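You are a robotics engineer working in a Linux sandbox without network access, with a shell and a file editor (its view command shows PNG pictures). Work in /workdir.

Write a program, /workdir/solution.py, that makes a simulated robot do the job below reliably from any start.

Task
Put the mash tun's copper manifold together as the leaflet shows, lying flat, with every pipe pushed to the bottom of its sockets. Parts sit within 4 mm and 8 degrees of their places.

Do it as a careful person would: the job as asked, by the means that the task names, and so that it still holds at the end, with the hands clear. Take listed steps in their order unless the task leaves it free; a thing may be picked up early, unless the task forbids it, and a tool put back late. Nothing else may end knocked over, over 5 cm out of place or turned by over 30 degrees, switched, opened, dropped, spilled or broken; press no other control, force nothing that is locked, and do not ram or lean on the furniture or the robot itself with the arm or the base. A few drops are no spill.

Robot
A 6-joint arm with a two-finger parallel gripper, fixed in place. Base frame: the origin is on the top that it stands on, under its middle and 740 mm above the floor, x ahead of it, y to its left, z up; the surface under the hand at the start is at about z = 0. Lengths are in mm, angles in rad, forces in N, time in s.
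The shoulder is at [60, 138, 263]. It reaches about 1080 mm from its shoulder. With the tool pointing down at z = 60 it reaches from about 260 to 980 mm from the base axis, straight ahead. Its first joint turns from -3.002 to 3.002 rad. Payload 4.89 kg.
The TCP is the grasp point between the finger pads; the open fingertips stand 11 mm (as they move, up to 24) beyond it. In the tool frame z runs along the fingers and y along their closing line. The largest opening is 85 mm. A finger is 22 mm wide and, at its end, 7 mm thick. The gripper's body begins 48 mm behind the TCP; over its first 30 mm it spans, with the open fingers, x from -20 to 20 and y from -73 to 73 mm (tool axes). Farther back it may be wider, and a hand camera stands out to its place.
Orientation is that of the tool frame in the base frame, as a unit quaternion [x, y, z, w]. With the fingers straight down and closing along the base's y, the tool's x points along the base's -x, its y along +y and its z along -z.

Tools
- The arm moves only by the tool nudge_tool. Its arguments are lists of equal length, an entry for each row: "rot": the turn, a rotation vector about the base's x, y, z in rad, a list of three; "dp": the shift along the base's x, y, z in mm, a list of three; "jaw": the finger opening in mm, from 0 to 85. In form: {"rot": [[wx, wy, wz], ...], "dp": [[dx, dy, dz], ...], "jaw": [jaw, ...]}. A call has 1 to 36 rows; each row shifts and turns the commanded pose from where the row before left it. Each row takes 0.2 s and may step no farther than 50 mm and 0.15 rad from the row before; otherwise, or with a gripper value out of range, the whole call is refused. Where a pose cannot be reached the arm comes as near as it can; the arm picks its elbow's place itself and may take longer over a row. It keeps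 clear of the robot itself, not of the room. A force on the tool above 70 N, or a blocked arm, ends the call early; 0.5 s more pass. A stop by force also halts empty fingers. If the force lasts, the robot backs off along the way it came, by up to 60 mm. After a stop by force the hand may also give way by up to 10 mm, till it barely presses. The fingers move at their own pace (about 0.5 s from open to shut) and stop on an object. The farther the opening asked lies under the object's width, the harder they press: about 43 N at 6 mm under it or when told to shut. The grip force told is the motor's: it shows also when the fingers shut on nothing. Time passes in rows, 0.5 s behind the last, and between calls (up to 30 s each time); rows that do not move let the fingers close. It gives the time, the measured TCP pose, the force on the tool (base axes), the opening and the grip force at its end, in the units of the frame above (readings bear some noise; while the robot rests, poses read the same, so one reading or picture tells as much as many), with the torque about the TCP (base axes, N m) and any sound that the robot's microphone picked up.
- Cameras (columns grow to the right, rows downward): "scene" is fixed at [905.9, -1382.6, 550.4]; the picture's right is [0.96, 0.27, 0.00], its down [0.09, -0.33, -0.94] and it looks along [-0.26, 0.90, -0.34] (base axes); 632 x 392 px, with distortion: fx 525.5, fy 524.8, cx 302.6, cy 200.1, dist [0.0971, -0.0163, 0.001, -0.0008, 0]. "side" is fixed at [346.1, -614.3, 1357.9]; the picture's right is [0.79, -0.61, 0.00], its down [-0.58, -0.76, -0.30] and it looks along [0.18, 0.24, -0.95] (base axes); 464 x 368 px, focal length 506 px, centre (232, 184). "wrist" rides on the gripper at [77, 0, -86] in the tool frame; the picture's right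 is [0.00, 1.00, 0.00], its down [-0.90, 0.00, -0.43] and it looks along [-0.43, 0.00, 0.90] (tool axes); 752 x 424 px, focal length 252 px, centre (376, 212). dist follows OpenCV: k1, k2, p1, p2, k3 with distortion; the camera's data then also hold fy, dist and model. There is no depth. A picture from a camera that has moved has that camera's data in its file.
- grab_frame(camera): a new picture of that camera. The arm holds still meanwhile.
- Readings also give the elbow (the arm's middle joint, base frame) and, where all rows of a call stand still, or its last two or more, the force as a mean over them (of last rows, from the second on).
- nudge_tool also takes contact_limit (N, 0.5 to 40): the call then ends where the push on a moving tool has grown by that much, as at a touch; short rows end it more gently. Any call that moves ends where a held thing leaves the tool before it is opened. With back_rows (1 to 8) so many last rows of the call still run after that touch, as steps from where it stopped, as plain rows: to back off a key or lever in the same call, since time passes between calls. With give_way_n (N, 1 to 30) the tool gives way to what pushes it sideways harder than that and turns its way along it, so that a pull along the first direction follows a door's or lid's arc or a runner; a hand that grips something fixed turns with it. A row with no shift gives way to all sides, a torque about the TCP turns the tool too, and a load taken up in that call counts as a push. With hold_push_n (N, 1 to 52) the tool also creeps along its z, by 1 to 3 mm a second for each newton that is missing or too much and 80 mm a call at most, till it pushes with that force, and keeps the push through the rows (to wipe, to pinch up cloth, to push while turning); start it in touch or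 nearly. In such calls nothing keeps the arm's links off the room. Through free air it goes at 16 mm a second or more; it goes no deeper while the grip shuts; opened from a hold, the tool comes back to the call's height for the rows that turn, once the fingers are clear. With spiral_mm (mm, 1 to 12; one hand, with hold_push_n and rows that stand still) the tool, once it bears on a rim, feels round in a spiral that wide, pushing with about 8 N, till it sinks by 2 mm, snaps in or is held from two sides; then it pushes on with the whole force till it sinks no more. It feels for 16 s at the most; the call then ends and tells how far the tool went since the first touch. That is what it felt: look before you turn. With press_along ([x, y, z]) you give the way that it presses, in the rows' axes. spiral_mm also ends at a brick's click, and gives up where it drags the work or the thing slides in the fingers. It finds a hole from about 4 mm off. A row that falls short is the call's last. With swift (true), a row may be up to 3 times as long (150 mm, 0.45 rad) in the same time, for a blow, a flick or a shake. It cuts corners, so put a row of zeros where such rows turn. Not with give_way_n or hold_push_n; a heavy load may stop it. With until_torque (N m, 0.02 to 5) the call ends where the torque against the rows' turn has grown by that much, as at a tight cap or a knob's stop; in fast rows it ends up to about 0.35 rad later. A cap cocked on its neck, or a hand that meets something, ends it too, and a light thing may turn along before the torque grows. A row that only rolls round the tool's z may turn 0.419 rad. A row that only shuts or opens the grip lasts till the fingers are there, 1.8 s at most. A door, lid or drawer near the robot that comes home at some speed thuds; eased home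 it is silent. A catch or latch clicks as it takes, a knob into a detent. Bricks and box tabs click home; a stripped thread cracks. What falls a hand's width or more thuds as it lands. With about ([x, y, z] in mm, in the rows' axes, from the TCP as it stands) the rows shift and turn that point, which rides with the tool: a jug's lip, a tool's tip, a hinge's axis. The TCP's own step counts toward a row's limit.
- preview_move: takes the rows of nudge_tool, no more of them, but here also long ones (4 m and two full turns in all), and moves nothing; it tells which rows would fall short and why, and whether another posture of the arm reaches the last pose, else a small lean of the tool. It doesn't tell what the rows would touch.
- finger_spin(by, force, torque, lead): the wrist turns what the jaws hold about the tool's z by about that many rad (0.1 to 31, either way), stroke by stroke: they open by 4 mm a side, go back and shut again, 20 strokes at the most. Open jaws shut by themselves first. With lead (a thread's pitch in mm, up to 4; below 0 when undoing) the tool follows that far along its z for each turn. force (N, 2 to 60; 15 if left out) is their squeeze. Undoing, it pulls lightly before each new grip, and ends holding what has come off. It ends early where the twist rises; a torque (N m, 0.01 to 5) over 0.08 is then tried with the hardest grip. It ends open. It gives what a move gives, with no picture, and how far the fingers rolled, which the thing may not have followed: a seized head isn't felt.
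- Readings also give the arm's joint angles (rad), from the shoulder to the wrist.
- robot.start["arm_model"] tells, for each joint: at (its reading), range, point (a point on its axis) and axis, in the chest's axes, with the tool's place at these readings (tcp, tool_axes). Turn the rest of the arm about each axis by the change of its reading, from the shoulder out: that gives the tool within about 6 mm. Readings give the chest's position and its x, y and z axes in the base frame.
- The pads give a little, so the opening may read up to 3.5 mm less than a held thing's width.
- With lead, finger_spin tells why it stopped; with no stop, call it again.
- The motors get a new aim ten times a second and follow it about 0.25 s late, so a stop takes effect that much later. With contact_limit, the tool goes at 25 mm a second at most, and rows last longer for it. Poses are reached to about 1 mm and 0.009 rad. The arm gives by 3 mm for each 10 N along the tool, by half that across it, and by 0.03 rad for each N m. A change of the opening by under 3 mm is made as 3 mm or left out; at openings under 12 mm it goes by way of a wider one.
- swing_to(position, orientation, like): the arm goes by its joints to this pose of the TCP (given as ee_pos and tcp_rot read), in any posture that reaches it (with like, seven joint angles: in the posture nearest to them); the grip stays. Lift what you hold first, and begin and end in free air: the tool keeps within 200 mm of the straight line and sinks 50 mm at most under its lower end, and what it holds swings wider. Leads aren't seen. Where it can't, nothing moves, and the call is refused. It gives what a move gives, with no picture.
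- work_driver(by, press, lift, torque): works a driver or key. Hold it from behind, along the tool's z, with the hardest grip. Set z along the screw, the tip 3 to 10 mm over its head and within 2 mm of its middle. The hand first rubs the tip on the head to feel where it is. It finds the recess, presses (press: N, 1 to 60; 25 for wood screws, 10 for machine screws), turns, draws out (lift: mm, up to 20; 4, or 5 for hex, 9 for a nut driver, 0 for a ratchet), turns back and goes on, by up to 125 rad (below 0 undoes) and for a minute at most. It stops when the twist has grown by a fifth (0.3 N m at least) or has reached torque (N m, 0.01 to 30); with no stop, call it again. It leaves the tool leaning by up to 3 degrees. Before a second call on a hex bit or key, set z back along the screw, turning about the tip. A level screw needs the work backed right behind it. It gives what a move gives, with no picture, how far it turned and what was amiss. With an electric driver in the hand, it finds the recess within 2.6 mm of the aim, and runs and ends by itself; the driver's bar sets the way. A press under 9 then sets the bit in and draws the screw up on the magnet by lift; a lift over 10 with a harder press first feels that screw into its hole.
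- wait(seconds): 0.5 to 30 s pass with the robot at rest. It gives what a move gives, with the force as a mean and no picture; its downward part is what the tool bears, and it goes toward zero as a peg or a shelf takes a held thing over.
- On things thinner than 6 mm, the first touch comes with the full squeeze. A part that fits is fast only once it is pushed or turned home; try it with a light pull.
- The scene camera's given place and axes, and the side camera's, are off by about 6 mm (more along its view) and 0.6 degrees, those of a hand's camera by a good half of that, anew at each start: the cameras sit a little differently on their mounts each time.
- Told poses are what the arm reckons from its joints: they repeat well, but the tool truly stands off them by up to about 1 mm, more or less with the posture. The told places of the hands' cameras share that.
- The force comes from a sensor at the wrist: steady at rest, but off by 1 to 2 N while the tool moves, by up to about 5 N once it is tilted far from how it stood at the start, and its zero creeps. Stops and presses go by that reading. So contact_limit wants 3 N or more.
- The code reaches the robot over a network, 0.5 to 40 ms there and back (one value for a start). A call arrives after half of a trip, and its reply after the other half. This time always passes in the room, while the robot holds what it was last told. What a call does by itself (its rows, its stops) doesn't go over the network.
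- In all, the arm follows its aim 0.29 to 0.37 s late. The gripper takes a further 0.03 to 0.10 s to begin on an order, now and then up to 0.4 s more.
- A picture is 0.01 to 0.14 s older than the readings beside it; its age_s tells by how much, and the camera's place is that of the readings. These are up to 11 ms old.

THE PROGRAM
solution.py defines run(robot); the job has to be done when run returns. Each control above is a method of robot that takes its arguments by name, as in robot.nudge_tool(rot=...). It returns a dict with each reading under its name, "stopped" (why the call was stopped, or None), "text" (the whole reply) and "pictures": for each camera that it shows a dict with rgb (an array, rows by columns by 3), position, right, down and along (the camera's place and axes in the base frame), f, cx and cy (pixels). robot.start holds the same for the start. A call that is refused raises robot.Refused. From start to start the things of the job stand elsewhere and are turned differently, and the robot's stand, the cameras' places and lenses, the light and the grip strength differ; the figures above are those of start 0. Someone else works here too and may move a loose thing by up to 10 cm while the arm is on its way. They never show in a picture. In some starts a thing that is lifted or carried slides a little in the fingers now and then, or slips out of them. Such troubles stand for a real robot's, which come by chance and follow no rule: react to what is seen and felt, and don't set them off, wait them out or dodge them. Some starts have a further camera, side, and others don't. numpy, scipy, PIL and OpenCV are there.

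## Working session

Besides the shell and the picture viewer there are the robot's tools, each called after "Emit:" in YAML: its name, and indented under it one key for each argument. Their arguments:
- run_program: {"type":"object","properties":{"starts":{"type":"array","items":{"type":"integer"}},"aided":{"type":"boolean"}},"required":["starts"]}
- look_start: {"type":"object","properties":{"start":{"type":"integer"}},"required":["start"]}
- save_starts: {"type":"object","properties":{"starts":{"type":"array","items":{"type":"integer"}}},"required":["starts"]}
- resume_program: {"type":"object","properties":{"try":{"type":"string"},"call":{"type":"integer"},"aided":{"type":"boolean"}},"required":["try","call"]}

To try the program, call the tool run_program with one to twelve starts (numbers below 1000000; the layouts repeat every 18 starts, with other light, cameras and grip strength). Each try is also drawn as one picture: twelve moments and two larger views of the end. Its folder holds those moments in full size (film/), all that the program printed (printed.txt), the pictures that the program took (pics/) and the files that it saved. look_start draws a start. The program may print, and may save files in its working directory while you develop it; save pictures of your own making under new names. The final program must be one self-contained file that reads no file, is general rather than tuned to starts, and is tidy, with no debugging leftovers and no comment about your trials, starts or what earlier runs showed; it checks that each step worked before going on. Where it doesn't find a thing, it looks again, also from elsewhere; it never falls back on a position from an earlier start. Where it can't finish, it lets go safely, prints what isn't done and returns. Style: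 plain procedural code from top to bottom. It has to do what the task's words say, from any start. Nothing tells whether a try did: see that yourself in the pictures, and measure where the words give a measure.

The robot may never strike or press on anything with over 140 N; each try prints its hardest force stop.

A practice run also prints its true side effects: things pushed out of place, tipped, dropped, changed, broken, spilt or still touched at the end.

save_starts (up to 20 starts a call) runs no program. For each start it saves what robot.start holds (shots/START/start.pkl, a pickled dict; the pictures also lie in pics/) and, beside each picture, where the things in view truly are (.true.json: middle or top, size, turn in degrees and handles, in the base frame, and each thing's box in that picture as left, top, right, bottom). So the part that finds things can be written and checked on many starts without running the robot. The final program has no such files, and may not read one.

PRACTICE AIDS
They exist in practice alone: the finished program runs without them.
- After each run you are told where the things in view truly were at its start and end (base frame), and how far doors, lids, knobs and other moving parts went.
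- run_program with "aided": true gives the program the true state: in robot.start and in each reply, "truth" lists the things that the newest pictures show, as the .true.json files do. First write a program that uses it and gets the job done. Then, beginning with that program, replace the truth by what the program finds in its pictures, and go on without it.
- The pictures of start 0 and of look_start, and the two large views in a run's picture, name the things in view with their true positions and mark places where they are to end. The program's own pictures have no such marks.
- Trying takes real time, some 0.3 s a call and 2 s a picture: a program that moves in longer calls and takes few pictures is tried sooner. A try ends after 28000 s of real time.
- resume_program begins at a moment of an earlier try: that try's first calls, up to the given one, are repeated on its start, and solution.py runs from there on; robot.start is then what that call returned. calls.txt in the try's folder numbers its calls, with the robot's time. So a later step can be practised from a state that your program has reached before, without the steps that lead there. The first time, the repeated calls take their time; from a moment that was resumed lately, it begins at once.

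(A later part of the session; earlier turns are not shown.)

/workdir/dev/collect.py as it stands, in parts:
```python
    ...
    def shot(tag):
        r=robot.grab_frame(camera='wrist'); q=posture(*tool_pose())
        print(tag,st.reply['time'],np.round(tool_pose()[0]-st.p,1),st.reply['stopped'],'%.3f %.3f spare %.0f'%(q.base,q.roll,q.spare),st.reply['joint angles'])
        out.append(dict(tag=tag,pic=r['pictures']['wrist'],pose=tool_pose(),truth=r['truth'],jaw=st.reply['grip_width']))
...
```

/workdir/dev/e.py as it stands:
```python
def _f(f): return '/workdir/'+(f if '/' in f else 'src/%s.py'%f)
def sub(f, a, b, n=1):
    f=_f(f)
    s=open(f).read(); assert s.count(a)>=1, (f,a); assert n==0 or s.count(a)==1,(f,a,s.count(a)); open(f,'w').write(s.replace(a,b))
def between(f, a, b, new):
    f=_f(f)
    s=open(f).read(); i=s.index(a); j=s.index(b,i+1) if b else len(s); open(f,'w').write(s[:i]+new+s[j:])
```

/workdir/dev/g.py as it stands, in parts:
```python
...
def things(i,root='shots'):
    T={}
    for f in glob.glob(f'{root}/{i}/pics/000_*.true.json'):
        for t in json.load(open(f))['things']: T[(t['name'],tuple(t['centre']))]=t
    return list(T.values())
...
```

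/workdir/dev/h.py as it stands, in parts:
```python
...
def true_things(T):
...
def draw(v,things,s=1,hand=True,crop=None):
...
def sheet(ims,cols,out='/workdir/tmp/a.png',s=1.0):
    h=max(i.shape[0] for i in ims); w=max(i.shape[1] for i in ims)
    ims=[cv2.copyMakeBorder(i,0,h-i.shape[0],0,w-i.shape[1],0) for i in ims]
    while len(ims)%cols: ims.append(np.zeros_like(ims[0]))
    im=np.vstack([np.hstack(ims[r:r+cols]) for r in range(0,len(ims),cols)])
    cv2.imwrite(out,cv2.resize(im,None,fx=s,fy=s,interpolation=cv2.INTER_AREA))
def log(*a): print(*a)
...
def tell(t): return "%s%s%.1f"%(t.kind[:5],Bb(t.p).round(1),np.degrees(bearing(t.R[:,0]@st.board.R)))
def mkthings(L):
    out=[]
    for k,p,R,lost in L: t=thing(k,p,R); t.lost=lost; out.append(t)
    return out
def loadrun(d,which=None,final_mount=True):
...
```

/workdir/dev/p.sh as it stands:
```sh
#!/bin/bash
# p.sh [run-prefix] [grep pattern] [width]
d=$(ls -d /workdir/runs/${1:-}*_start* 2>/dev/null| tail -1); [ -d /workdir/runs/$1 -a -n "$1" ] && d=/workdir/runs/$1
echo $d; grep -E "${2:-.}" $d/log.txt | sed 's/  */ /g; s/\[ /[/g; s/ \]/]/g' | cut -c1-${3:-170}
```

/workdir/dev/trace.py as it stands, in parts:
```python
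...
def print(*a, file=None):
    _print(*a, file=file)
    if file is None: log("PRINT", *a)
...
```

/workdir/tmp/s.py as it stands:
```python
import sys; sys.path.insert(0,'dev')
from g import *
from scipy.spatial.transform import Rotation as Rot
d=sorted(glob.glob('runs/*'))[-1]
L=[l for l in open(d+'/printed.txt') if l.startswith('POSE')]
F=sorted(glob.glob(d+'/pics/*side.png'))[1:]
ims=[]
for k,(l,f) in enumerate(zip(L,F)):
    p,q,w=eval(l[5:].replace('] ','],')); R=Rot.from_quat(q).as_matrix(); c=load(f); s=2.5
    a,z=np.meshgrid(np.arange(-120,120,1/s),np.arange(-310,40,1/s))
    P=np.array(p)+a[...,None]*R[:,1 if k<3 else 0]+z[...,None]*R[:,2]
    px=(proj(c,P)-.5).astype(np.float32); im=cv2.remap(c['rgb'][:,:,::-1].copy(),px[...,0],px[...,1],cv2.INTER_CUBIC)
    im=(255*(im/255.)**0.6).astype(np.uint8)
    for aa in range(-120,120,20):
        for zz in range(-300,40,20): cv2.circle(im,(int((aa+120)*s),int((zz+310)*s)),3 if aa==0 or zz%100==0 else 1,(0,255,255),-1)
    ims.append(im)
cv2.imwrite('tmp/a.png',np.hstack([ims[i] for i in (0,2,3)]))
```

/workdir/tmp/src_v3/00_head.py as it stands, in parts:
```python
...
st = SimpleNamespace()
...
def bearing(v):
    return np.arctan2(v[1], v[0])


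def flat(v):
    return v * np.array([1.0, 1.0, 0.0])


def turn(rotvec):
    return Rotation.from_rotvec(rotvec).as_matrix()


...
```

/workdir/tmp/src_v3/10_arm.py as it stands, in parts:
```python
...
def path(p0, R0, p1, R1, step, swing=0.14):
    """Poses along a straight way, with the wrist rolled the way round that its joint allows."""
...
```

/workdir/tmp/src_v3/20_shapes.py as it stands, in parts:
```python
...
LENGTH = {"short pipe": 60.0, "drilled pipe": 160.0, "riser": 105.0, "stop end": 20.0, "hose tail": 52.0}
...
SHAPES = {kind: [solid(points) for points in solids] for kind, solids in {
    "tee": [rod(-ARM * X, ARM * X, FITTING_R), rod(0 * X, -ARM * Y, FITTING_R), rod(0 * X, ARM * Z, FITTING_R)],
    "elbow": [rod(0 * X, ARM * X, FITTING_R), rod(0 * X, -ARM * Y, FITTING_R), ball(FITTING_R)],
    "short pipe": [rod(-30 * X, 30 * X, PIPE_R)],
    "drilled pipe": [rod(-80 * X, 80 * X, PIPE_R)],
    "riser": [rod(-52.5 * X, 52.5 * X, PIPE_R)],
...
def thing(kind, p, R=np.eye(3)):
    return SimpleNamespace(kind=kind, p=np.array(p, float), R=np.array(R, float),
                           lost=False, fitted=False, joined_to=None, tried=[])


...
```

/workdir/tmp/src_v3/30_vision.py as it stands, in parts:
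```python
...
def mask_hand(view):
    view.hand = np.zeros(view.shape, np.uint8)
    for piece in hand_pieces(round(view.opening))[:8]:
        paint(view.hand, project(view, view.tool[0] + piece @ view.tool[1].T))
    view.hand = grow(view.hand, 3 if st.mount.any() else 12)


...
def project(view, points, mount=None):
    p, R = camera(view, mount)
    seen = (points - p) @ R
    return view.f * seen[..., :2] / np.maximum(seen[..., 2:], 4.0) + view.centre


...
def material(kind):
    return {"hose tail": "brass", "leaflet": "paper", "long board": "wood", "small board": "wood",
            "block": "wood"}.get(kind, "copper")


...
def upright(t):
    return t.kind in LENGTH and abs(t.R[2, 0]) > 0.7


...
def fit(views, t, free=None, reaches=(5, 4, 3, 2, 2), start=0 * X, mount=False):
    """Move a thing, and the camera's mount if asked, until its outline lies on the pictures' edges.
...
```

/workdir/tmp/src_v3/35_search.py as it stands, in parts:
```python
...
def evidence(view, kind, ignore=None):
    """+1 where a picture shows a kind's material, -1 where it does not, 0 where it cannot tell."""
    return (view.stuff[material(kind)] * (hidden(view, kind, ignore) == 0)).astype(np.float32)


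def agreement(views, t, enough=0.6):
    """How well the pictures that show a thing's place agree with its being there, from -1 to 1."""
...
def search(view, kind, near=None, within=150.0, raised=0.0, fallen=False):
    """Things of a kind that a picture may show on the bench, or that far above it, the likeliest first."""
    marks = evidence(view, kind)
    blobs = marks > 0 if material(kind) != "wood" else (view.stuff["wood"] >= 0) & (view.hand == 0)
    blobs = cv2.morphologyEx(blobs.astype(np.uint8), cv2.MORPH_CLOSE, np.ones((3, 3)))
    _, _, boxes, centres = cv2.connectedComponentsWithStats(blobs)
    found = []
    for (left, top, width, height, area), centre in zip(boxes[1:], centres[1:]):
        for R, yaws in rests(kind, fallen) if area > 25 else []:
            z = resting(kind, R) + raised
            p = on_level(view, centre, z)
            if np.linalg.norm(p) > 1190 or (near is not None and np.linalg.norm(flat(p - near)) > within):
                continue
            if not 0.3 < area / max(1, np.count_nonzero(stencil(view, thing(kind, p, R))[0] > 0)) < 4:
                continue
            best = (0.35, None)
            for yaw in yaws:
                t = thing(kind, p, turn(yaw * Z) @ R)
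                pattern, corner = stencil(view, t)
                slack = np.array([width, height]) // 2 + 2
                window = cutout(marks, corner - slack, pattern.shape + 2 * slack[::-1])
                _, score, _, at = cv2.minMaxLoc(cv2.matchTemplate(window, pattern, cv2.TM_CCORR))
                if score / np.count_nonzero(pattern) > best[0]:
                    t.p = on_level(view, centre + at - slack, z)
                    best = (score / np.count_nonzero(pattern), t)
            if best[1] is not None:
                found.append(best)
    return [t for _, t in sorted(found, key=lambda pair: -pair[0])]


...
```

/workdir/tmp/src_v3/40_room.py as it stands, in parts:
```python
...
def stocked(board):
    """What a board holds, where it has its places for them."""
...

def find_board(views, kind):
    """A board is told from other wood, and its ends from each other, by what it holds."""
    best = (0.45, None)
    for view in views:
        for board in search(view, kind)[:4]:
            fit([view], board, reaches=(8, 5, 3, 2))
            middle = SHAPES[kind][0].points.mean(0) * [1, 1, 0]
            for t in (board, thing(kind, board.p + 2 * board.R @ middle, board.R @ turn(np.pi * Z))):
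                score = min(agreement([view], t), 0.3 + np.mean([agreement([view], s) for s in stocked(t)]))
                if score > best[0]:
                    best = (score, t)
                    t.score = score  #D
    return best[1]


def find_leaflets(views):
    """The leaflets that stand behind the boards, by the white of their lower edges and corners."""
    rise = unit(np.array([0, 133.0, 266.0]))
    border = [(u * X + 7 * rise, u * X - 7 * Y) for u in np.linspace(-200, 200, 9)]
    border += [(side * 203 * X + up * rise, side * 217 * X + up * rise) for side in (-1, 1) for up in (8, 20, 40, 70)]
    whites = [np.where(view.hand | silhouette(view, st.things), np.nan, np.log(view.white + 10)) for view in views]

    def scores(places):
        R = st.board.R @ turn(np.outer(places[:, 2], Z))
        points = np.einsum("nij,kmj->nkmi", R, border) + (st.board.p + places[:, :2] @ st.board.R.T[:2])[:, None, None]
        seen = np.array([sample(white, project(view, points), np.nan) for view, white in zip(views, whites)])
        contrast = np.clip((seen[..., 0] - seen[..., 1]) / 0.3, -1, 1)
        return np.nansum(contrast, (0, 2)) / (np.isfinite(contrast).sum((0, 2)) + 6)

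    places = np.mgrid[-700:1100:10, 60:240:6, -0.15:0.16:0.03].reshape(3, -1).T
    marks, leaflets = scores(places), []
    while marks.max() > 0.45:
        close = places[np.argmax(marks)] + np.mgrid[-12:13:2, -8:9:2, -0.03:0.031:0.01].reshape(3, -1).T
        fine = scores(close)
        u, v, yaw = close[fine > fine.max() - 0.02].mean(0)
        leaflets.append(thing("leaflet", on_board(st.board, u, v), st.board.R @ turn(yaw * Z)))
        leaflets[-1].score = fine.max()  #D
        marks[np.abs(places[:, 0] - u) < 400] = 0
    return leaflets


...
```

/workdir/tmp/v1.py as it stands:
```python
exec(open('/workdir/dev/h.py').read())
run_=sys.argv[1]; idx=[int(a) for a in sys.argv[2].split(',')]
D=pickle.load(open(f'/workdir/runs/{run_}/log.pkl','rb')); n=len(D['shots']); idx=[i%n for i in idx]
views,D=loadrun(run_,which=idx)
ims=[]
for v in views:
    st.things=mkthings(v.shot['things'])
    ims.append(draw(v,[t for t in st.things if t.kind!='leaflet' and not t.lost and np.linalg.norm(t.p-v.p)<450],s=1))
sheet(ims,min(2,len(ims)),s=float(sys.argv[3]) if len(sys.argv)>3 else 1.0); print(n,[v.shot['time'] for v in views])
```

```bash
cd /workdir; python3 dev/score.py 028; dev/p.sh 028_start47 "." 210 | head -50
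```

```text
028_start36 L0 471s worst 3.1 stop end (0.8, 3.0, -0.5) tee yaw 45.0 {} retries 0 0 0
028_start39 L3 489s worst 1.8 drilled pipe (-0.8, -1.6, -0.5) tee yaw 45.0 {'missed': 2} retries 1 0 0
028_start40 L4 576s worst 1.8 elbow (-0.7, 1.6, -0.5) tee yaw 45.0 {'SLIP': 1, 'poked': 2, 'Setback': 1} retries 0 0 0
028_start42 L6 567s worst 1.8 stop end (0.8, -1.6, -0.5) tee yaw 45.0 {'SLIP': 3, 'Setback': 3} retries 1 0 0
028_start44 L8 3115s worst 370.4 hose tail (352.9, -4.9, -112.5) tee yaw 45.0 {'SLIP': 5, 'Setback': 8, 'Not done': 1} retries -6 -6 -2
028_start45 L9 607s worst 1.1 hose tail (0.7, 0.7, -0.5) tee yaw 45.0 {'stroke': 3} retries 0 0 0
028_start46 L10 772s worst 2.3 stop end (0.1, -2.3, -0.5) tee yaw 45.0 {'SLIP': 2, 'missed': 1, 'Setback': 4} retries 0 0 5
028_start47 L11 628s worst 469.7 riser pipe (355.7, 306.2, -19.0) tee yaw -48.0 {'missed': 33, 'Setback': 8, 'Not done': 1} retries -8 -6 -2
028_start48 L12 521s worst 2.3 stop end (0.1, 2.3, -0.5) tee yaw 45.0 {'missed': 1} retries 0 0 0
028_start49 L13 505s worst 414.1 hose tail (365.6, 147.8, -126.5) tee yaw 45.0 {'SLIP': 1, 'Setback': 8, 'Not done': 1} retries 0 0 -1
028_start50 L14 464s worst 1.2 stop end (0.8, -0.7, -0.5) tee yaw 45.0 {'SLIP': 1, 'Setback': 1} retries 1 0 0
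028_start51 L15 522s worst 2.3 elbow (-0.0, -2.3, -0.5) tee yaw 45.0 {'SLIP': 1, 'Setback': 1} retries 1 0 0
/workdir/runs/028_start47
 35.2 #17/7 PRINT Setback: not to be seen: elbow
 59.0 #33/14 survey [1.1 -2. 0.1] [0.3 -0.3 0.3] leafl[252.2 108.9 0.]-2.0 leafl[818.7 122.9 0.]-0.5 leafl[-515. 126.1 0.]-1.4 tee[545.5 49.1 13.]149.5 elbow[497.6 -118.6 13.]137.1 elbow[122.8 -177.2 13.]-94.5 
 66.7 #35/15 see elbow[122.3 -177.3 13.]-95.2 0.75/0.81/-0.2 true[505.4 -100.5 13.] y137 t0 lean 0 cost 1.4
 75.3 #41/16 hold 0.74/0.85/-0.3 [-0.2 0.6 0.] [0. 0.1 0.]
 77.7 #43/16 STOP stopped in row 1: the force on the tool chang
 85.3 #47/17 see tee[545.2 48.6 13.]148.2 0.64/0.76/-0.1 true[149.9 -236.2 13.5] y-3 t0 lean 8 cost 1.4
 90.8 #50/17 missed 0.66 17.60
 94.8 #54/18 see tee[544.6 48.9 13.]148.6 0.68/0.68/0.1 true[149.9 -236.2 13.5] y-3 t0 lean 0 cost 1.1
100.2 #57/18 missed 0.50 17.20
104.6 #61/19 see tee[544.7 49.1 13.]147.9 0.75/0.81/0.0 true[149.9 -236.2 13.5] y-3 t0 lean 0 cost 1.2
110.1 #64/19 missed 0.80 17.20
114.1 #68/20 see tee[544.7 49.2 13.]147.4 0.66/0.67/-0.1 true[149.9 -236.2 13.5] y-3 t0 lean 0 cost 1.0
119.6 #71/20 missed 0.19 17.20
127.6 #75/21 see tee[544.7 48.2 13.]149.1 0.66/0.66/0.2 true[149.9 -236.2 13.5] y-3 t0 lean 0 cost 2.0
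139.2 #78/22 see tee[544.6 48.2 13.]148.4 0.76/0.76/0.1 true[149.9 -236.2 13.5] y-3 t0 lean 0 cost 1.1
144.7 #81/22 missed 0.97 17.20
148.7 #85/23 see tee[544.7 48.3 13.]148.1 0.79/0.78/0.1 true[149.9 -236.2 13.5] y-3 t0 lean 0 cost 1.0
148.7 #85/23 PRINT Setback: the tee could not be picked up
153.2 #89/24 see tee[544.4 48.4 13.]148.3 0.81/0.78/0.1 true[149.9 -236.2 13.5] y-3 t0 lean 0 cost 0.8
158.7 #92/24 missed 0.52 17.20
162.7 #96/25 see tee[544.5 48.2 13.]148.7 0.73/0.77/-0.0 true[149.9 -236.2 13.5] y-3 t0 lean 0 cost 1.0
168.2 #99/25 missed 0.12 17.20
172.2 #103/26 see tee[544.3 48.2 13.]148.3 0.80/0.75/0.1 true[149.9 -236.2 13.5] y-3 t0 lean 0 cost 1.0
177.9 #106/26 missed 0.23 17.20
190.4 #111/27 see tee[544.9 48.1 13.]149.0 0.69/0.66/0.1 true[149.9 -236.2 13.5] y-3 t0 lean 0 cost 1.7
195.9 #114/27 missed 0.37 17.20
203.5 #118/28 see tee[545.1 48.5 13.]148.5 0.57/0.63/0.0 true[149.9 -236.2 13.5] y-3 t0 lean 0 cost 1.7
209.0 #121/28 missed 0.83 17.20
213.5 #125/29 see tee[545.1 48.6 13.]148.8 0.54/0.64/0.3 true[149.9 -236.2 13.5] y-3 t0 lean 15 cost 3.0
219.2 #128/29 missed 0.63 17.20
221.4 #130/29 PRINT Setback: the tee could not be picked up
229.6 #134/30 see tee[544.5 48.7 13.]148.6 0.69/0.66/0.1 true[149.9 -236.2 13.5] y-3 t0 lean 15 cost 4.6
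235.3 #137/30 missed 1.49 16.80
240.4 #141/31 see tee[544.4 48.3 13.]148.2 0.80/0.78/0.1 true[149.9 -236.2 13.5] y-3 t0 lean 0 cost 5.2
246.2 #144/31 missed 1.36 16.80
250.6 #148/32 see tee[544.3 48.4 13.]148.2 0.79/0.80/0.1 true[149.9 -236.2 13.5] y-3 t0 lean 0 cost 5.0
256.3 #151/32 missed 1.12 16.80
260.5 #155/33 see tee[544.4 48.4 13.]148.3 0.76/0.77/0.1 true[149.9 -236.2 13.5] y-3 t0 lean 0 cost 5.0
266.2 #158/33 missed 0.37 16.80
280.7 #163/34 see tee[544.7 48.3 13.]148.9 0.67/0.69/0.1 true[149.9 -236.2 13.5] y-3 t0 lean 0 cost 5.1
286.5 #166/34 missed 0.82 16.80
299.5 #171/35 see tee[544.3 48.1 13.]148.3 0.80/0.75/0.1 true[149.9 -236.2 13.5] y-3 t0 lean 0 cost 5.7
305.2 #174/35 missed 0.55 16.80
307.5 #176/35 PRINT Setback: the tee could not be picked up
314.9 #180/36 see tee[544.7 48.2 13.]149.0 0.66/0.67/-0.1 true[149.9 -236.2 13.5] y-3 t0 lean 0 cost 5.7
320.8 #183/36 missed 0.95 16.80
325.1 #187/37 see tee[544.8 48.7 13.]148.5 0.76/0.84/-0.0 true[149.9 -236.2 13.5] y-3 t0 lean 0 cost 5.0
330.9 #190/37 missed 1.01 16.80
335.2 #194/38 see tee[544.6 48.9 13.]148.1 0.74/0.81/0.1 true[149.9 -236.2 13.5] y-3 t0 lean 0 cost 5.0
```

```bash
cd /workdir; python3 tmp/v1.py 028_start47 4,5,6,7,15,17 1
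```

```text
78 [19.2, 20.9, 24.0, 35.2, 66.7, 85.3]
```

View /workdir/tmp/a.png

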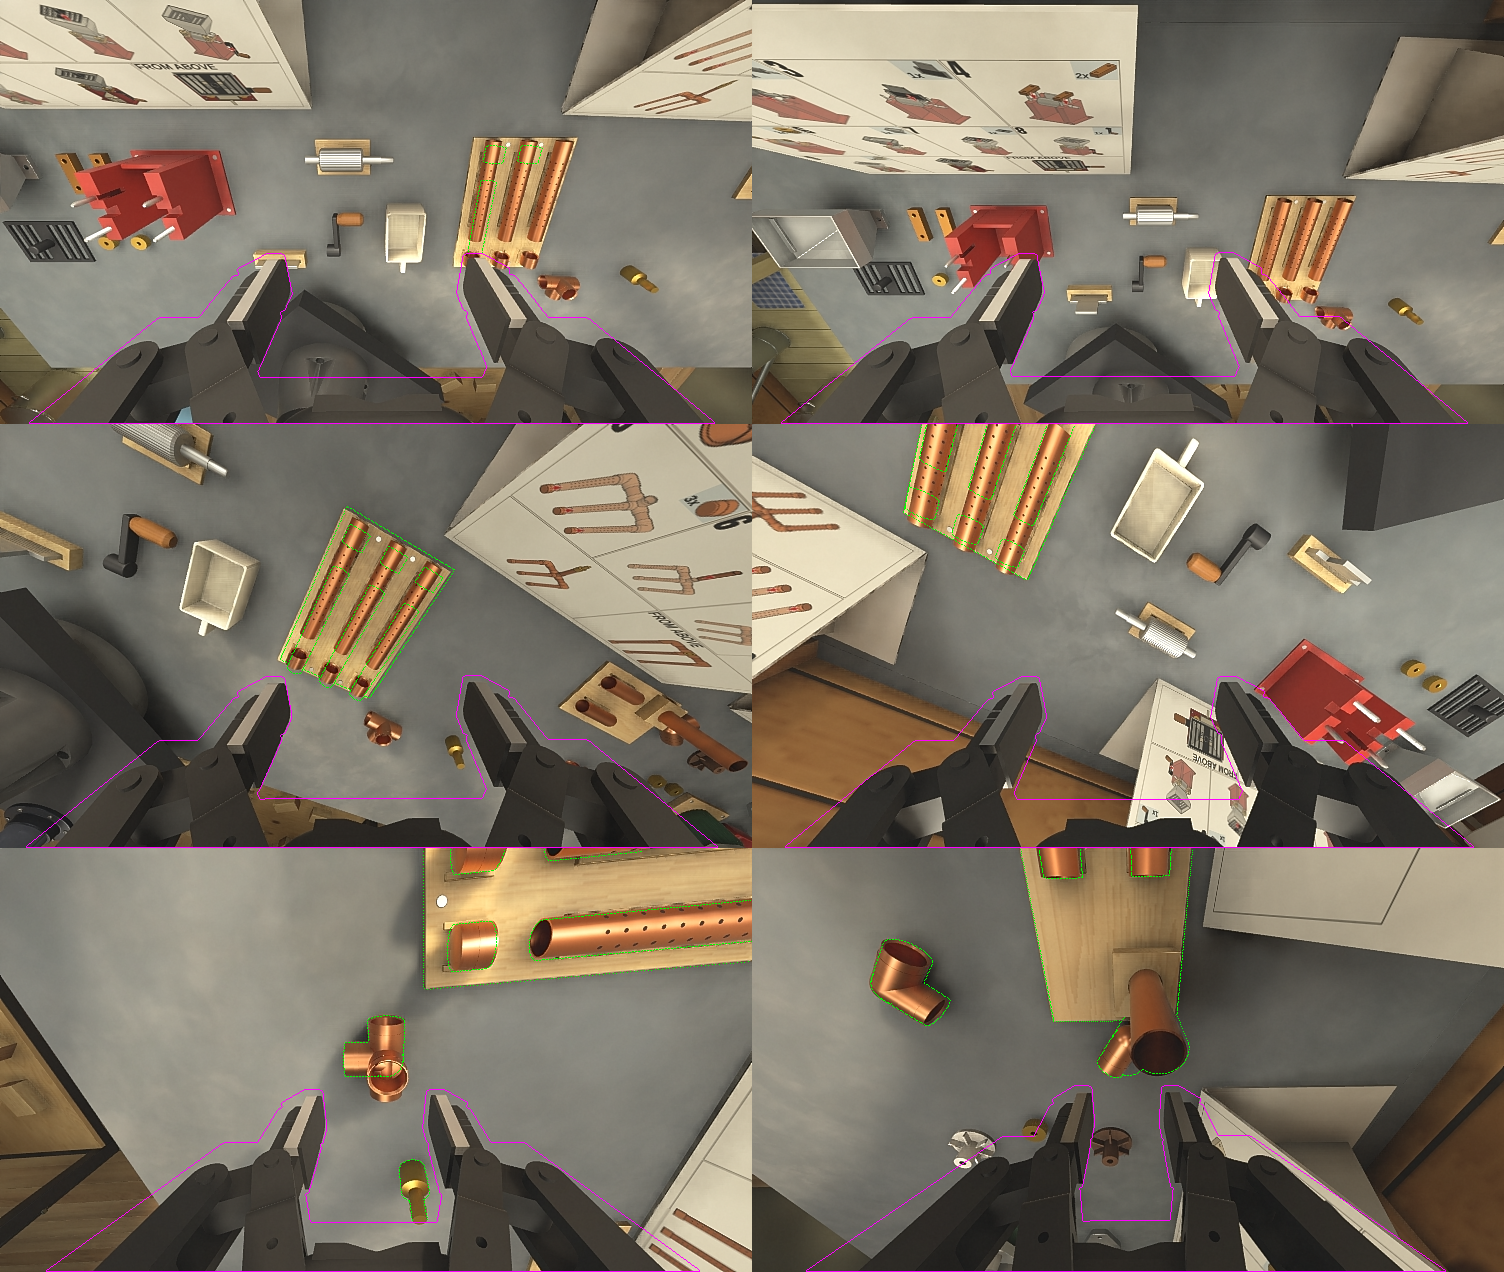

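```bash
cd /workdir; python3 tmp/v1.py 028_start47 0,1,8,12,13,14 1; cat > tmp/t32.py <<'E'
exec(open('/workdir/dev/h.py').read())
views,D=loadrun('028_start47',which=list(range(15)))
allt=st.things
st.mount=np.zeros(6); st.things=[]
for i in (0,1,8):
    view=views[i]; mask_hand(view)
    for board in search(view,'long board')[:4]:
        fit([view], board, reaches=(8, 5, 3, 2))
        middle = SHAPES['long board'][0].points.mean(0) * [1, 1, 0]
        for t in (board, thing('long board', board.p + 2 * board.R @ middle, board.R @ turn(np.pi * Z))):
            print(i,t.p.round(),np.degrees(bearing(t.R[:,0])).round(), round(agreement([view], t),2), np.round([agreement([view], s) for s in stocked(t)],2))
st.mount=D['mount']
st.things=[t for t in mkthings(views[14].shot['things'])]
st.things=[t for t in allt if t.kind not in('tee','elbow','hose tail')]
vs=views[12:15]
for v in vs: mask_hand(v)
for kind in('tee','elbow'):
    for i,view in enumerate(vs):
        for t in search(view,kind)[:4]:
            f=fit([view],t); a=agreement([view],t); b=agreement(vs,t); g=fit(vs,t); c=agreement(vs,t)
            print(kind,i,tell(t),'fit %.2f ag %.2f all %.2f -> %.2f | joint fit %.2f ag %.2f'%(f,a,b,0.4*f+0.6*min(a,b+.1),g,c))
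E
python3 tmp/t32.py
```

```text
78 [3.5, 5.9, 41.4, 54.7, 56.3, 59.0]
0 [446. -47.   0.] 135.0 0.87 [0.69 0.71 0.75 0.5  0.5  0.49]
0 [491.  -2.   0.] -45.0 0.87 [0.93 0.94 0.9  0.53 0.71 0.71]
0 [ 284. -523.    0.] 45.0 0.69 [-0.22 -0.38  0.01 -0.46 -0.47  0.  ]
0 [ 328. -567.    0.] -135.0 0.69 [ 0.01 -0.37 -0.2   0.   -0.45 -0.34]
1 [450. -39.   0.] 135.0 0.84 [0.62 0.52 0.53 0.63 0.65 0.63]
1 [494.   6.   0.] -45.0 0.84 [0.81 0.8  0.83 0.37 0.37 0.33]
8 [446. -47.   0.] 135.0 0.91 [0.69 0.7  0.68 0.48 0.54 0.51]
8 [490.  -2.   0.] -45.0 0.91 [0.91 0.92 0.89 0.57 0.79 0.72]
8 [ 285. -525.    0.] 45.0 0.69 [-0.21 -0.39  0.01 -0.46 -0.4   0.  ]
8 [ 330. -569.    0.] -135.0 0.69 [ 0.01 -0.37 -0.19  0.   -0.45 -0.33]
tee 0 tee[ 497.9 -118.9   13. ]137.9 fit 0.59 ag 0.49 all 0.54 -> 0.53 | joint fit 0.59 ag 0.55
tee 0 tee[545.1  48.9  13. ]59.6 fit 0.52 ag 0.54 all 0.55 -> 0.53 | joint fit 0.57 ag 0.56
tee 1 tee[ 497.9 -118.9   13. ]137.9 fit 0.60 ag 0.56 all 0.55 -> 0.58 | joint fit 0.59 ag 0.55
tee 1 tee[-462.2  609.7   13. ]-35.1 fit 0.00 ag 0.52 all 0.52 -> 0.31 | joint fit 0.00 ag 0.52
tee 1 tee[545.4  48.9  13. ]149.5 fit 0.71 ag 0.67 all 0.63 -> 0.69 | joint fit 0.69 ag 0.63
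tee 1 tee[668.3  28.   13. ]104.5 fit 0.24 ag 0.37 all 0.17 -> 0.26 | joint fit 0.25 ag 0.18
tee 2 tee[545.4  48.9  13. ]149.5 fit 0.72 ag 0.65 all 0.63 -> 0.68 | joint fit 0.68 ag 0.63
tee 2 tee[ 497.9 -118.9   13. ]137.9 fit 0.66 ag 0.59 all 0.54 -> 0.62 | joint fit 0.59 ag 0.55
elbow 0 elbow[ 497.5 -118.7   13. ]137.0 fit 0.96 ag 0.86 all 0.86 -> 0.90 | joint fit 0.94 ag 0.87
elbow 0 elbow[545.   49.2  13. ]59.3 fit 0.91 ag 0.87 all 0.83 -> 0.88 | joint fit 0.89 ag 0.87
elbow 0 elbow[ 122.8 -177.2   13. ]-94.5 fit 0.60 ag 0.73 all 0.73 -> 0.68 | joint fit 0.60 ag 0.73
elbow 0 elbow[ 122.8 -177.2   13. ]-94.5 fit 0.61 ag 0.73 all 0.73 -> 0.68 | joint fit 0.60 ag 0.73
elbow 1 elbow[ 497.5 -118.7   13. ]137.0 fit 0.95 ag 0.88 all 0.87 -> 0.91 | joint fit 0.94 ag 0.87
elbow 1 elbow[545.   49.2  13. ]59.3 fit 0.93 ag 0.90 all 0.86 -> 0.91 | joint fit 0.89 ag 0.87
elbow 1 elbow[-465.9  593.5   13. ]94.9 fit 0.00 ag 0.53 all 0.53 -> 0.32 | joint fit 0.00 ag 0.53
elbow 1 elbow[676.3  14.6  13. ]117.7 fit 0.51 ag 0.45 all 0.26 -> 0.42 | joint fit 0.42 ag 0.28
elbow 2 elbow[545.   49.2  13. ]59.3 fit 0.92 ag 0.88 all 0.85 -> 0.90 | joint fit 0.89 ag 0.87
elbow 2 elbow[ 497.5 -118.7   13. ]137.0 fit 0.92 ag 0.88 all 0.86 -> 0.89 | joint fit 0.94 ag 0.87
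```

View /workdir/tmp/a.png

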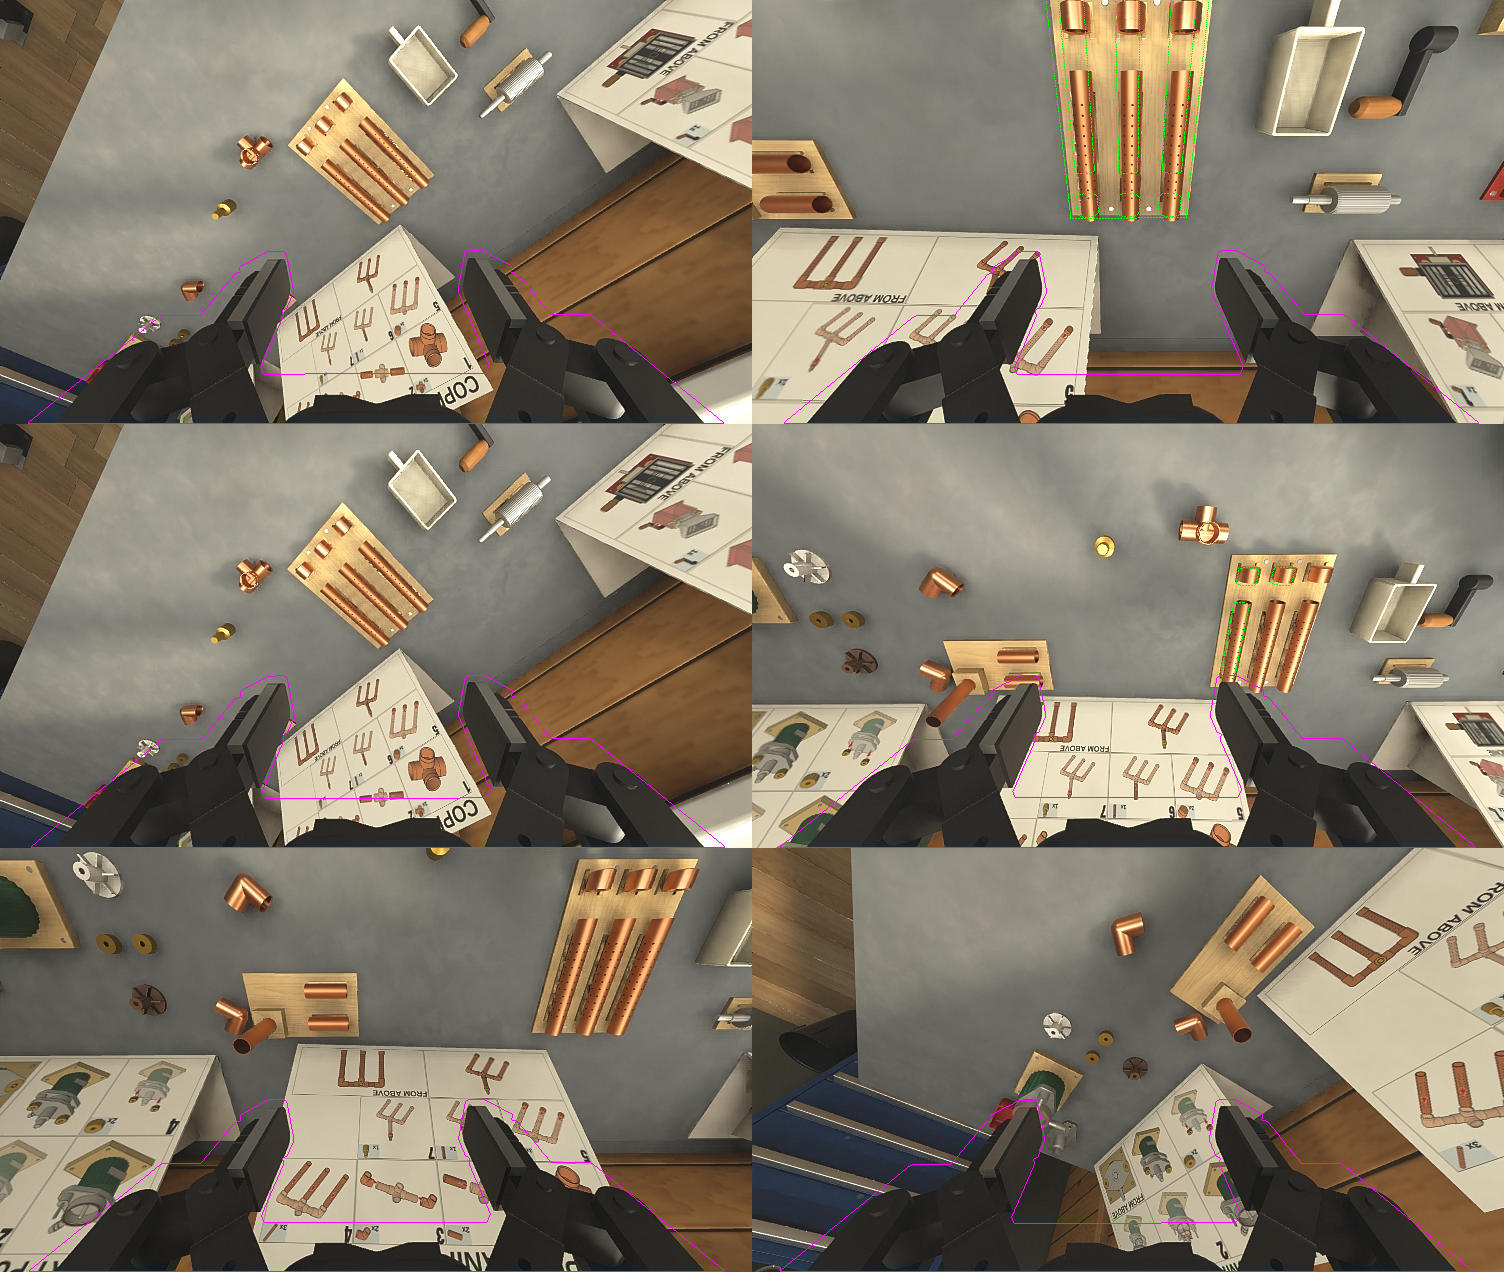

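```bash
cd /workdir; cat > tmp/t33.py <<'E'
exec(open('/workdir/dev/h.py').read())
views,D=loadrun('028_start47',which=[12])
v=views[0]; st.things=st.things[:1]
m=evidence(v,'tee')
a=v.rgb[60:145,410:500,::-1]; b=np.dstack([((m[60:145,410:500]+1)*127).astype(np.uint8)]*3)
sheet([cv2.resize(x,None,fx=6,fy=6,interpolation=cv2.INTER_NEAREST) for x in (a,b)],2)
E
python3 tmp/t33.py; ls runs | tr '\n' ' '
```

```text
002_start0 003_start0 004_start0 005_start0 006_start0 007_start0 008_start0 009_start0 010_start0 011_start1 011_start11 011_start13 011_start16 011_start4 011_start9 012_start0 012_start10 012_start12 012_start14 012_start15 012_start17 012_start2 012_start3 012_start5 012_start6 012_start7 012_start8 013_start8 014_start8 015_start8 016_start8 017_start1 018_start3 019_start17 020_start9 021_start1 021_start17 021_start4 022_start3 022_start6 023_start12 023_start3 024_start19 024_start20 024_start23 024_start25 024_start28 024_start34 025_start23 026_start23 027_start19 027_start20 027_start23 027_start25 028_start36 028_start39 028_start40 028_start42 028_start44 028_start45 028_start46 028_start47 028_start48 028_start49 028_start50 028_start51 
```

View /workdir/tmp/a.png

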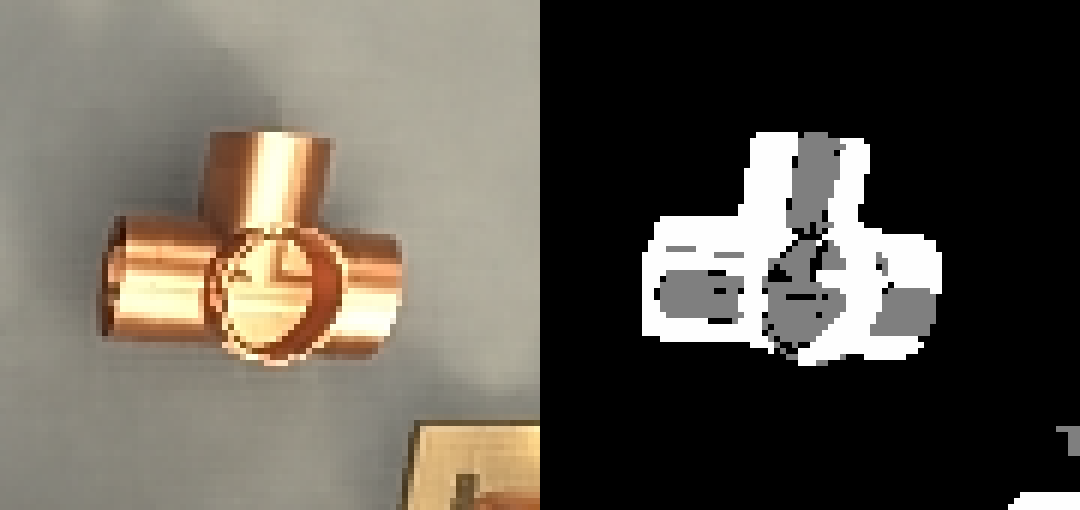

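```bash
cd /workdir; cat > tmp/ed.py <<'E'
exec(open('/workdir/dev/e.py').read())
sub('35_search','''    blobs = marks > 0 if material(kind) != "wood" else (view.stuff["wood"] >= 0) & (view.hand == 0)
    blobs = cv2.morphologyEx(blobs.astype(np.uint8), cv2.MORPH_CLOSE, np.ones((3, 3)))
''','''    if material(kind) == "wood":
        blobs = (view.stuff["wood"] >= 0) & (view.hand == 0)
    else:                                        # glare must not cut a part in two
        blobs = (marks >= 0) & cv2.morphologyEx((marks > 0).astype(np.uint8), cv2.MORPH_CLOSE, np.ones((11, 11)))
    blobs = cv2.morphologyEx(blobs.astype(np.uint8), cv2.MORPH_CLOSE, np.ones((3, 3)))
''')
between('40_room','def find_board','def find_leaflets','''def find_board(views, kind):
    """A board is told from other wood, and its ends from each other, by what it holds."""
    def filled(view, board):
        stock = stocked(board)
        return np.average([agreement([view], t) for t in stock], weights=[LENGTH[t.kind] for t in stock])

    best = (0.45, None)
    for view in views:
        for board in search(view, kind)[:4]:
            fit([view], board, reaches=(8, 5, 3, 2))
            middle = SHAPES[kind][0].points.mean(0) * [1, 1, 0]
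            turned = thing(kind, board.p + 2 * board.R @ middle, board.R @ turn(np.pi * Z))
            board.margin = turned.margin = abs(filled(view, board) - filled(view, turned))  #D
            board = max(board, turned, key=lambda t: filled(view, t))
            score = min(agreement([view], board), 0.3 + filled(view, board))
            if score > best[0]:
                best = (score, board)
                board.score = score  #D
    return best[1]


''')
E
python3 tmp/ed.py; cat > tmp/t34.py <<'E'
exec(open('/workdir/dev/h.py').read())
import re,os
for d in sorted(glob.glob('/workdir/runs/0[12]*_start*'))[int(sys.argv[1])::2]:
    d=d.split('/')[-1]
    if d<'017' or not os.path.exists(f'/workdir/runs/{d}/log.txt') or not os.path.exists(f'/workdir/runs/{d}/log.pkl'): continue
    m=re.search(r'#\d+/(\d+) survey',open(f'/workdir/runs/{d}/log.txt').read())
    if not m: continue
    n=int(m.group(1)); a=8 if d=='028_start47' else 0
    views,D=loadrun(d,which=range(a,n+2))
    things=mkthings(views[-1].shot['things']); views=views[:-1]
    mount=st.mount; st.mount=np.zeros(6); st.things=[]; mask_hand(views[0])
    b=find_board(views[:1],'long board')
    out='%s board %s'%(d, b and '%.2f m%.2f y%.0f'%(b.score,b.margin,np.degrees(bearing(b.R[:,0]))))
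    st.mount=mount; mask_hand(views[0]); st.things=[t for t in things if t.kind in('long board','drilled pipe','stop end','leaflet')]; st.board=things[0]
    b=find_board(views,'small board'); out+=' small %s'%(b and '%.2f m%.2f y%.0f'%(b.score,b.margin,np.degrees(bearing(b.R[:,0]))))
    st.things=[t for t in things if t.kind not in('tee','elbow','hose tail')]
    T={}
    for v in views:
        for x in v.shot['truth'] or []: T[x['name'],tuple(x['centre'])]=x
    T=[t for t in true_things(list(T.values())) if t.kind in('tee','elbow','hose tail')]
    vs=views[4:]
    for kind in('tee','elbow','hose tail'):
        good={id(t):0 for t in T if t.kind==kind}; bad=0
        for view in vs:
            for t in search(view,kind)[:3]:
                s=0.4*fit([view],t)+0.6*min(agreement([view],t),agreement(vs,t)+.1)
                k=[q for q in T if q.kind==kind and np.linalg.norm(flat(q.p-t.p))<16]
                if k: good[id(k[0])]=max(good[id(k[0])],s)
                else: bad=max(bad,s)
        out+=' | %s %s/%.2f'%(kind[:3],' '.join('%.2f'%g for g in good.values()),bad)
    print(out,len(vs),flush=True)
E
(python3 tmp/t34.py 0 > tmp/o0.txt 2>&1 & python3 tmp/t34.py 1 > tmp/o1.txt 2>&1; wait); sort tmp/o0.txt tmp/o1.txt
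```

```text
020_start9 board 0.93 m0.27 y-45 small 0.98 m1.01 y-45 | tee 0.91/0.57 | elb 0.91 0.88/0.75 | hos 0.92/0.49 3
021_start1 board 0.95 m0.29 y-45 small 0.97 m1.05 y-45 | tee 0.90/0.60 | elb 0.90 0.93/0.77 | hos 0.92/0.34 3
021_start17 board 0.95 m0.29 y-45 small 0.97 m1.03 y-45 | tee 0.92/0.57 | elb 0.92 0.87/0.77 | hos 0.93/0.25 3
021_start4 board 0.95 m0.29 y-45 small 0.96 m0.73 y-45 | tee 0.95/0.59 | elb 0.89 0.94/0.75 | hos 0.74/0.46 3
022_start3 board 0.92 m0.26 y-45 small 0.97 m0.99 y-45 | tee 0.87/0.61 | elb 0.90 0.89/0.71 | hos 0.90/0.38 3
022_start6 board 0.96 m0.26 y-45 small 0.95 m0.73 y-45 | tee 0.93/0.62 | elb 0.91 0.89/0.72 | hos 0.90/0.56 3
023_start12 board 0.94 m0.29 y-45 small 0.98 m0.98 y-45 | tee 0.90/0.61 | elb 0.90 0.92/0.74 | hos 0.87/0.36 3
023_start3 board 0.92 m0.26 y-45 small 0.98 m0.99 y-45 | tee 0.88/0.61 | elb 0.89 0.90/0.72 | hos 0.91/0.37 3
024_start19 board 0.92 m0.26 y-45 small 0.97 m1.00 y-45 | tee 0.88/0.48 | elb 0.89 0.86/0.72 | hos 0.90/0.28 3
024_start20 board 0.96 m0.29 y-45 small 0.96 m0.77 y-45 | tee 0.89/0.60 | elb 0.93 0.91/0.78 | hos 0.88/0.75 3
024_start23 board 0.96 m0.27 y-45 small 0.98 m1.00 y-45 | tee 0.87/0.58 | elb 0.93 0.96/0.78 | hos 0.89/0.29 3
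024_start25 board 0.97 m0.27 y-45 small 0.99 m1.04 y-45 | tee 0.83/0.50 | elb 0.88 0.93/0.72 | hos 0.86/0.60 3
024_start28 board 0.97 m0.26 y-45 small 0.99 m1.03 y-45 | tee 0.93/0.61 | elb 0.90 0.91/0.74 | hos 0.89/0.30 3
024_start34 board 0.94 m0.28 y-45 small 0.96 m0.72 y-45 | tee 0.90/0.61 | elb 0.92 0.93/0.78 | hos 0.89/0.32 3
027_start19 board 0.92 m0.27 y-45 small 0.97 m1.01 y-45 | tee 0.88/0.46 | elb 0.87 0.90/0.76 | hos 0.87/0.29 3
027_start20 board 0.95 m0.30 y-45 small 0.96 m0.77 y-45 | tee 0.90/0.61 | elb 0.93 0.94/0.78 | hos 0.90/0.76 3
027_start23 board 0.97 m0.28 y-45 small 0.99 m0.97 y-45 | tee 0.86/0.57 | elb 0.95 0.94/0.78 | hos 0.89/0.32 3
027_start25 board 0.97 m0.27 y-45 small 0.98 m1.01 y-45 | tee 0.84/0.52 | elb 0.86 0.91/0.72 | hos 0.86/0.60 3
028_start36 board 0.96 m0.27 y-45 small 0.98 m1.08 y-45 | tee 0.91/0.60 | elb 0.94 0.93/0.77 | hos 0.89/0.35 3
028_start39 board 0.89 m0.24 y-45 small 0.97 m1.01 y-45 | tee 0.94/0.65 | elb 0.86 0.93/0.73 | hos 0.89/0.63 3
028_start40 board 0.95 m0.29 y-45 small 0.99 m1.01 y-45 | tee 0.96/0.64 | elb 0.93 0.93/0.74 | hos 0.77/0.33 3
028_start42 board 0.98 m0.27 y-45 small 0.99 m1.02 y-45 | tee 0.95/0.64 | elb 0.93 0.92/0.73 | hos 0.87/0.36 3
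028_start44 board 0.96 m0.28 y-45 small 0.99 m1.01 y-45 | tee 0.92/0.57 | elb 0.93 0.92/0.74 | hos 0.86/0.71 3
028_start45 board 0.97 m0.28 y-45 small 0.97 m1.05 y-45 | tee 0.89/0.61 | elb 0.91 0.93/0.74 | hos 0.96/0.37 3
028_start46 board 0.92 m0.25 y-45 small 0.97 m1.06 y-45 | tee 0.94/0.62 | elb 0.91 0.91/0.79 | hos 0.87/0.41 3
028_start47 board 0.91 m0.21 y-45 small 0.96 m0.94 y-45 | tee 0.82/0.69 | elb 0.91 0.91/0.68 | hos 0.81/0.35 3
028_start48 board 0.93 m0.26 y-45 small 0.98 m1.01 y-45 | tee 0.82/0.60 | elb 0.92 0.93/0.68 | hos 0.81/0.72 3
028_start49 board 0.89 m0.25 y-45 small 0.97 m0.70 y-45 | tee 0.89/0.60 | elb 0.88 0.91/0.71 | hos 0.85/0.32 3
028_start50 board 0.97 m0.25 y-45 small 0.96 m1.02 y-45 | tee 0.89/0.61 | elb 0.90 0.81/0.76 | hos 0.92/0.51 3
028_start51 board 0.95 m0.25 y-45 small 0.98 m1.02 y-45 | tee 0.93/0.62 | elb 0.92 0.94/0.76 | hos 0.90/0.36 3
```

```bash
cd /workdir; cat > tmp/t35.py <<'E'
exec(open('/workdir/dev/h.py').read())
ims=[]
for d in('027_start20','028_start44','028_start48','021_start4'):
    views,D=loadrun(d,which=range(4,8))
    things=mkthings(views[-1].shot['things']); vs=views[:-1]
    st.things=[t for t in things if t.kind not in('hose tail',)]
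    c=[]
    for view in vs:
        for t in search(view,'hose tail')[:3]:
            f=fit([view],t); s=0.4*f+0.6*min(agreement([view],t),agreement(vs,t)+.1)
            c.append((s,f,t,view))
    for s,f,t,view in sorted(c,key=lambda x:-x[0])[:6]:
        print(d,'%.2f fit %.2f ag %.2f all %.2f'%(s,f,agreement([view],t),agreement(vs,t)),tell(t),upright(t))
        x,y=np.clip(project(view,t.p).astype(int),30,[720,393]); ims.append(draw(view,[t],s=4,crop=(x-30,y-30,x+30,y+30)))
sheet(ims,6)
E
python3 tmp/t35.py
```

```text
027_start20 0.90 fit 1.00 ag 0.84 all 0.82 hose [570.   -7.7  26. ]44.9 True
027_start20 0.87 fit 0.96 ag 0.81 all 0.81 hose [568.6  -9.1  26. ]44.9 True
027_start20 0.87 fit 0.95 ag 0.82 all 0.83 hose [569.2  -8.4  26. ]44.9 True
027_start20 0.76 fit 0.84 ag 0.80 all 0.61 hose [582.   -0.8  13. ]-149.6 False
027_start20 0.60 fit 0.58 ag 0.62 all 0.51 hose [583.5  -5.6  13. ]-167.1 False
027_start20 0.44 fit 0.44 ag 0.54 all 0.34 hose [567.1 -14.8  13. ]63.1 False
028_start44 0.86 fit 0.81 ag 0.89 all 0.85 hose [444.6 -40.5  26. ]44.8 True
028_start44 0.86 fit 0.88 ag 0.84 all 0.84 hose [445.9 -39.6  26. ]44.8 True
028_start44 0.83 fit 0.75 ag 0.89 all 0.79 hose [447.2 -40.3  26. ]44.8 True
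028_start44 0.71 fit 0.80 ag 0.79 all 0.55 hose [457.2 -31.6  13. ]-144.4 False
028_start44 0.42 fit 0.34 ag 0.48 all 0.42 hose [437.4 -45.3  13. ]28.7 False
028_start44 0.41 fit 0.26 ag 0.53 all 0.41 hose [433.2 -36.6  13. ]-19.8 False
028_start48 0.81 fit 0.92 ag 0.74 all 0.75 hose [ 567.7 -199.9   26. ]44.9 True
028_start48 0.75 fit 0.66 ag 0.81 all 0.71 hose [ 568.  -202.1   26. ]44.9 True
028_start48 0.72 fit 0.75 ag 0.78 all 0.60 hose [ 582.1 -199.6   13. ]-178.8 False
028_start48 0.48 fit 0.40 ag 0.57 all 0.43 hose [ 583.4 -208.3   13. ]158.4 False
028_start48 0.29 fit 0.20 ag 0.35 all 0.28 hose [705.1 -67.9  13. ]106.9 False
028_start48 0.27 fit 0.25 ag 0.28 all 0.20 hose [667.7 -65.   13. ]134.6 False
021_start4 0.74 fit 0.67 ag 0.78 all 0.73 hose [ 367.9 -160.1   26. ]45.1 True
021_start4 0.46 fit 0.45 ag 0.50 all 0.37 hose [ 382.2 -150.6   13. ]-146.1 False
021_start4 0.32 fit 0.25 ag 0.37 all 0.26 hose [664.8 -66.   13. ]128.8 False
021_start4 0.29 fit 0.21 ag 0.34 all 0.28 hose [706.1 -68.1  13. ]108.9 False
021_start4 0.26 fit 0.00 ag 0.43 all 0.43 hose [-518.8  544.2   13. ]-4.9 False
```

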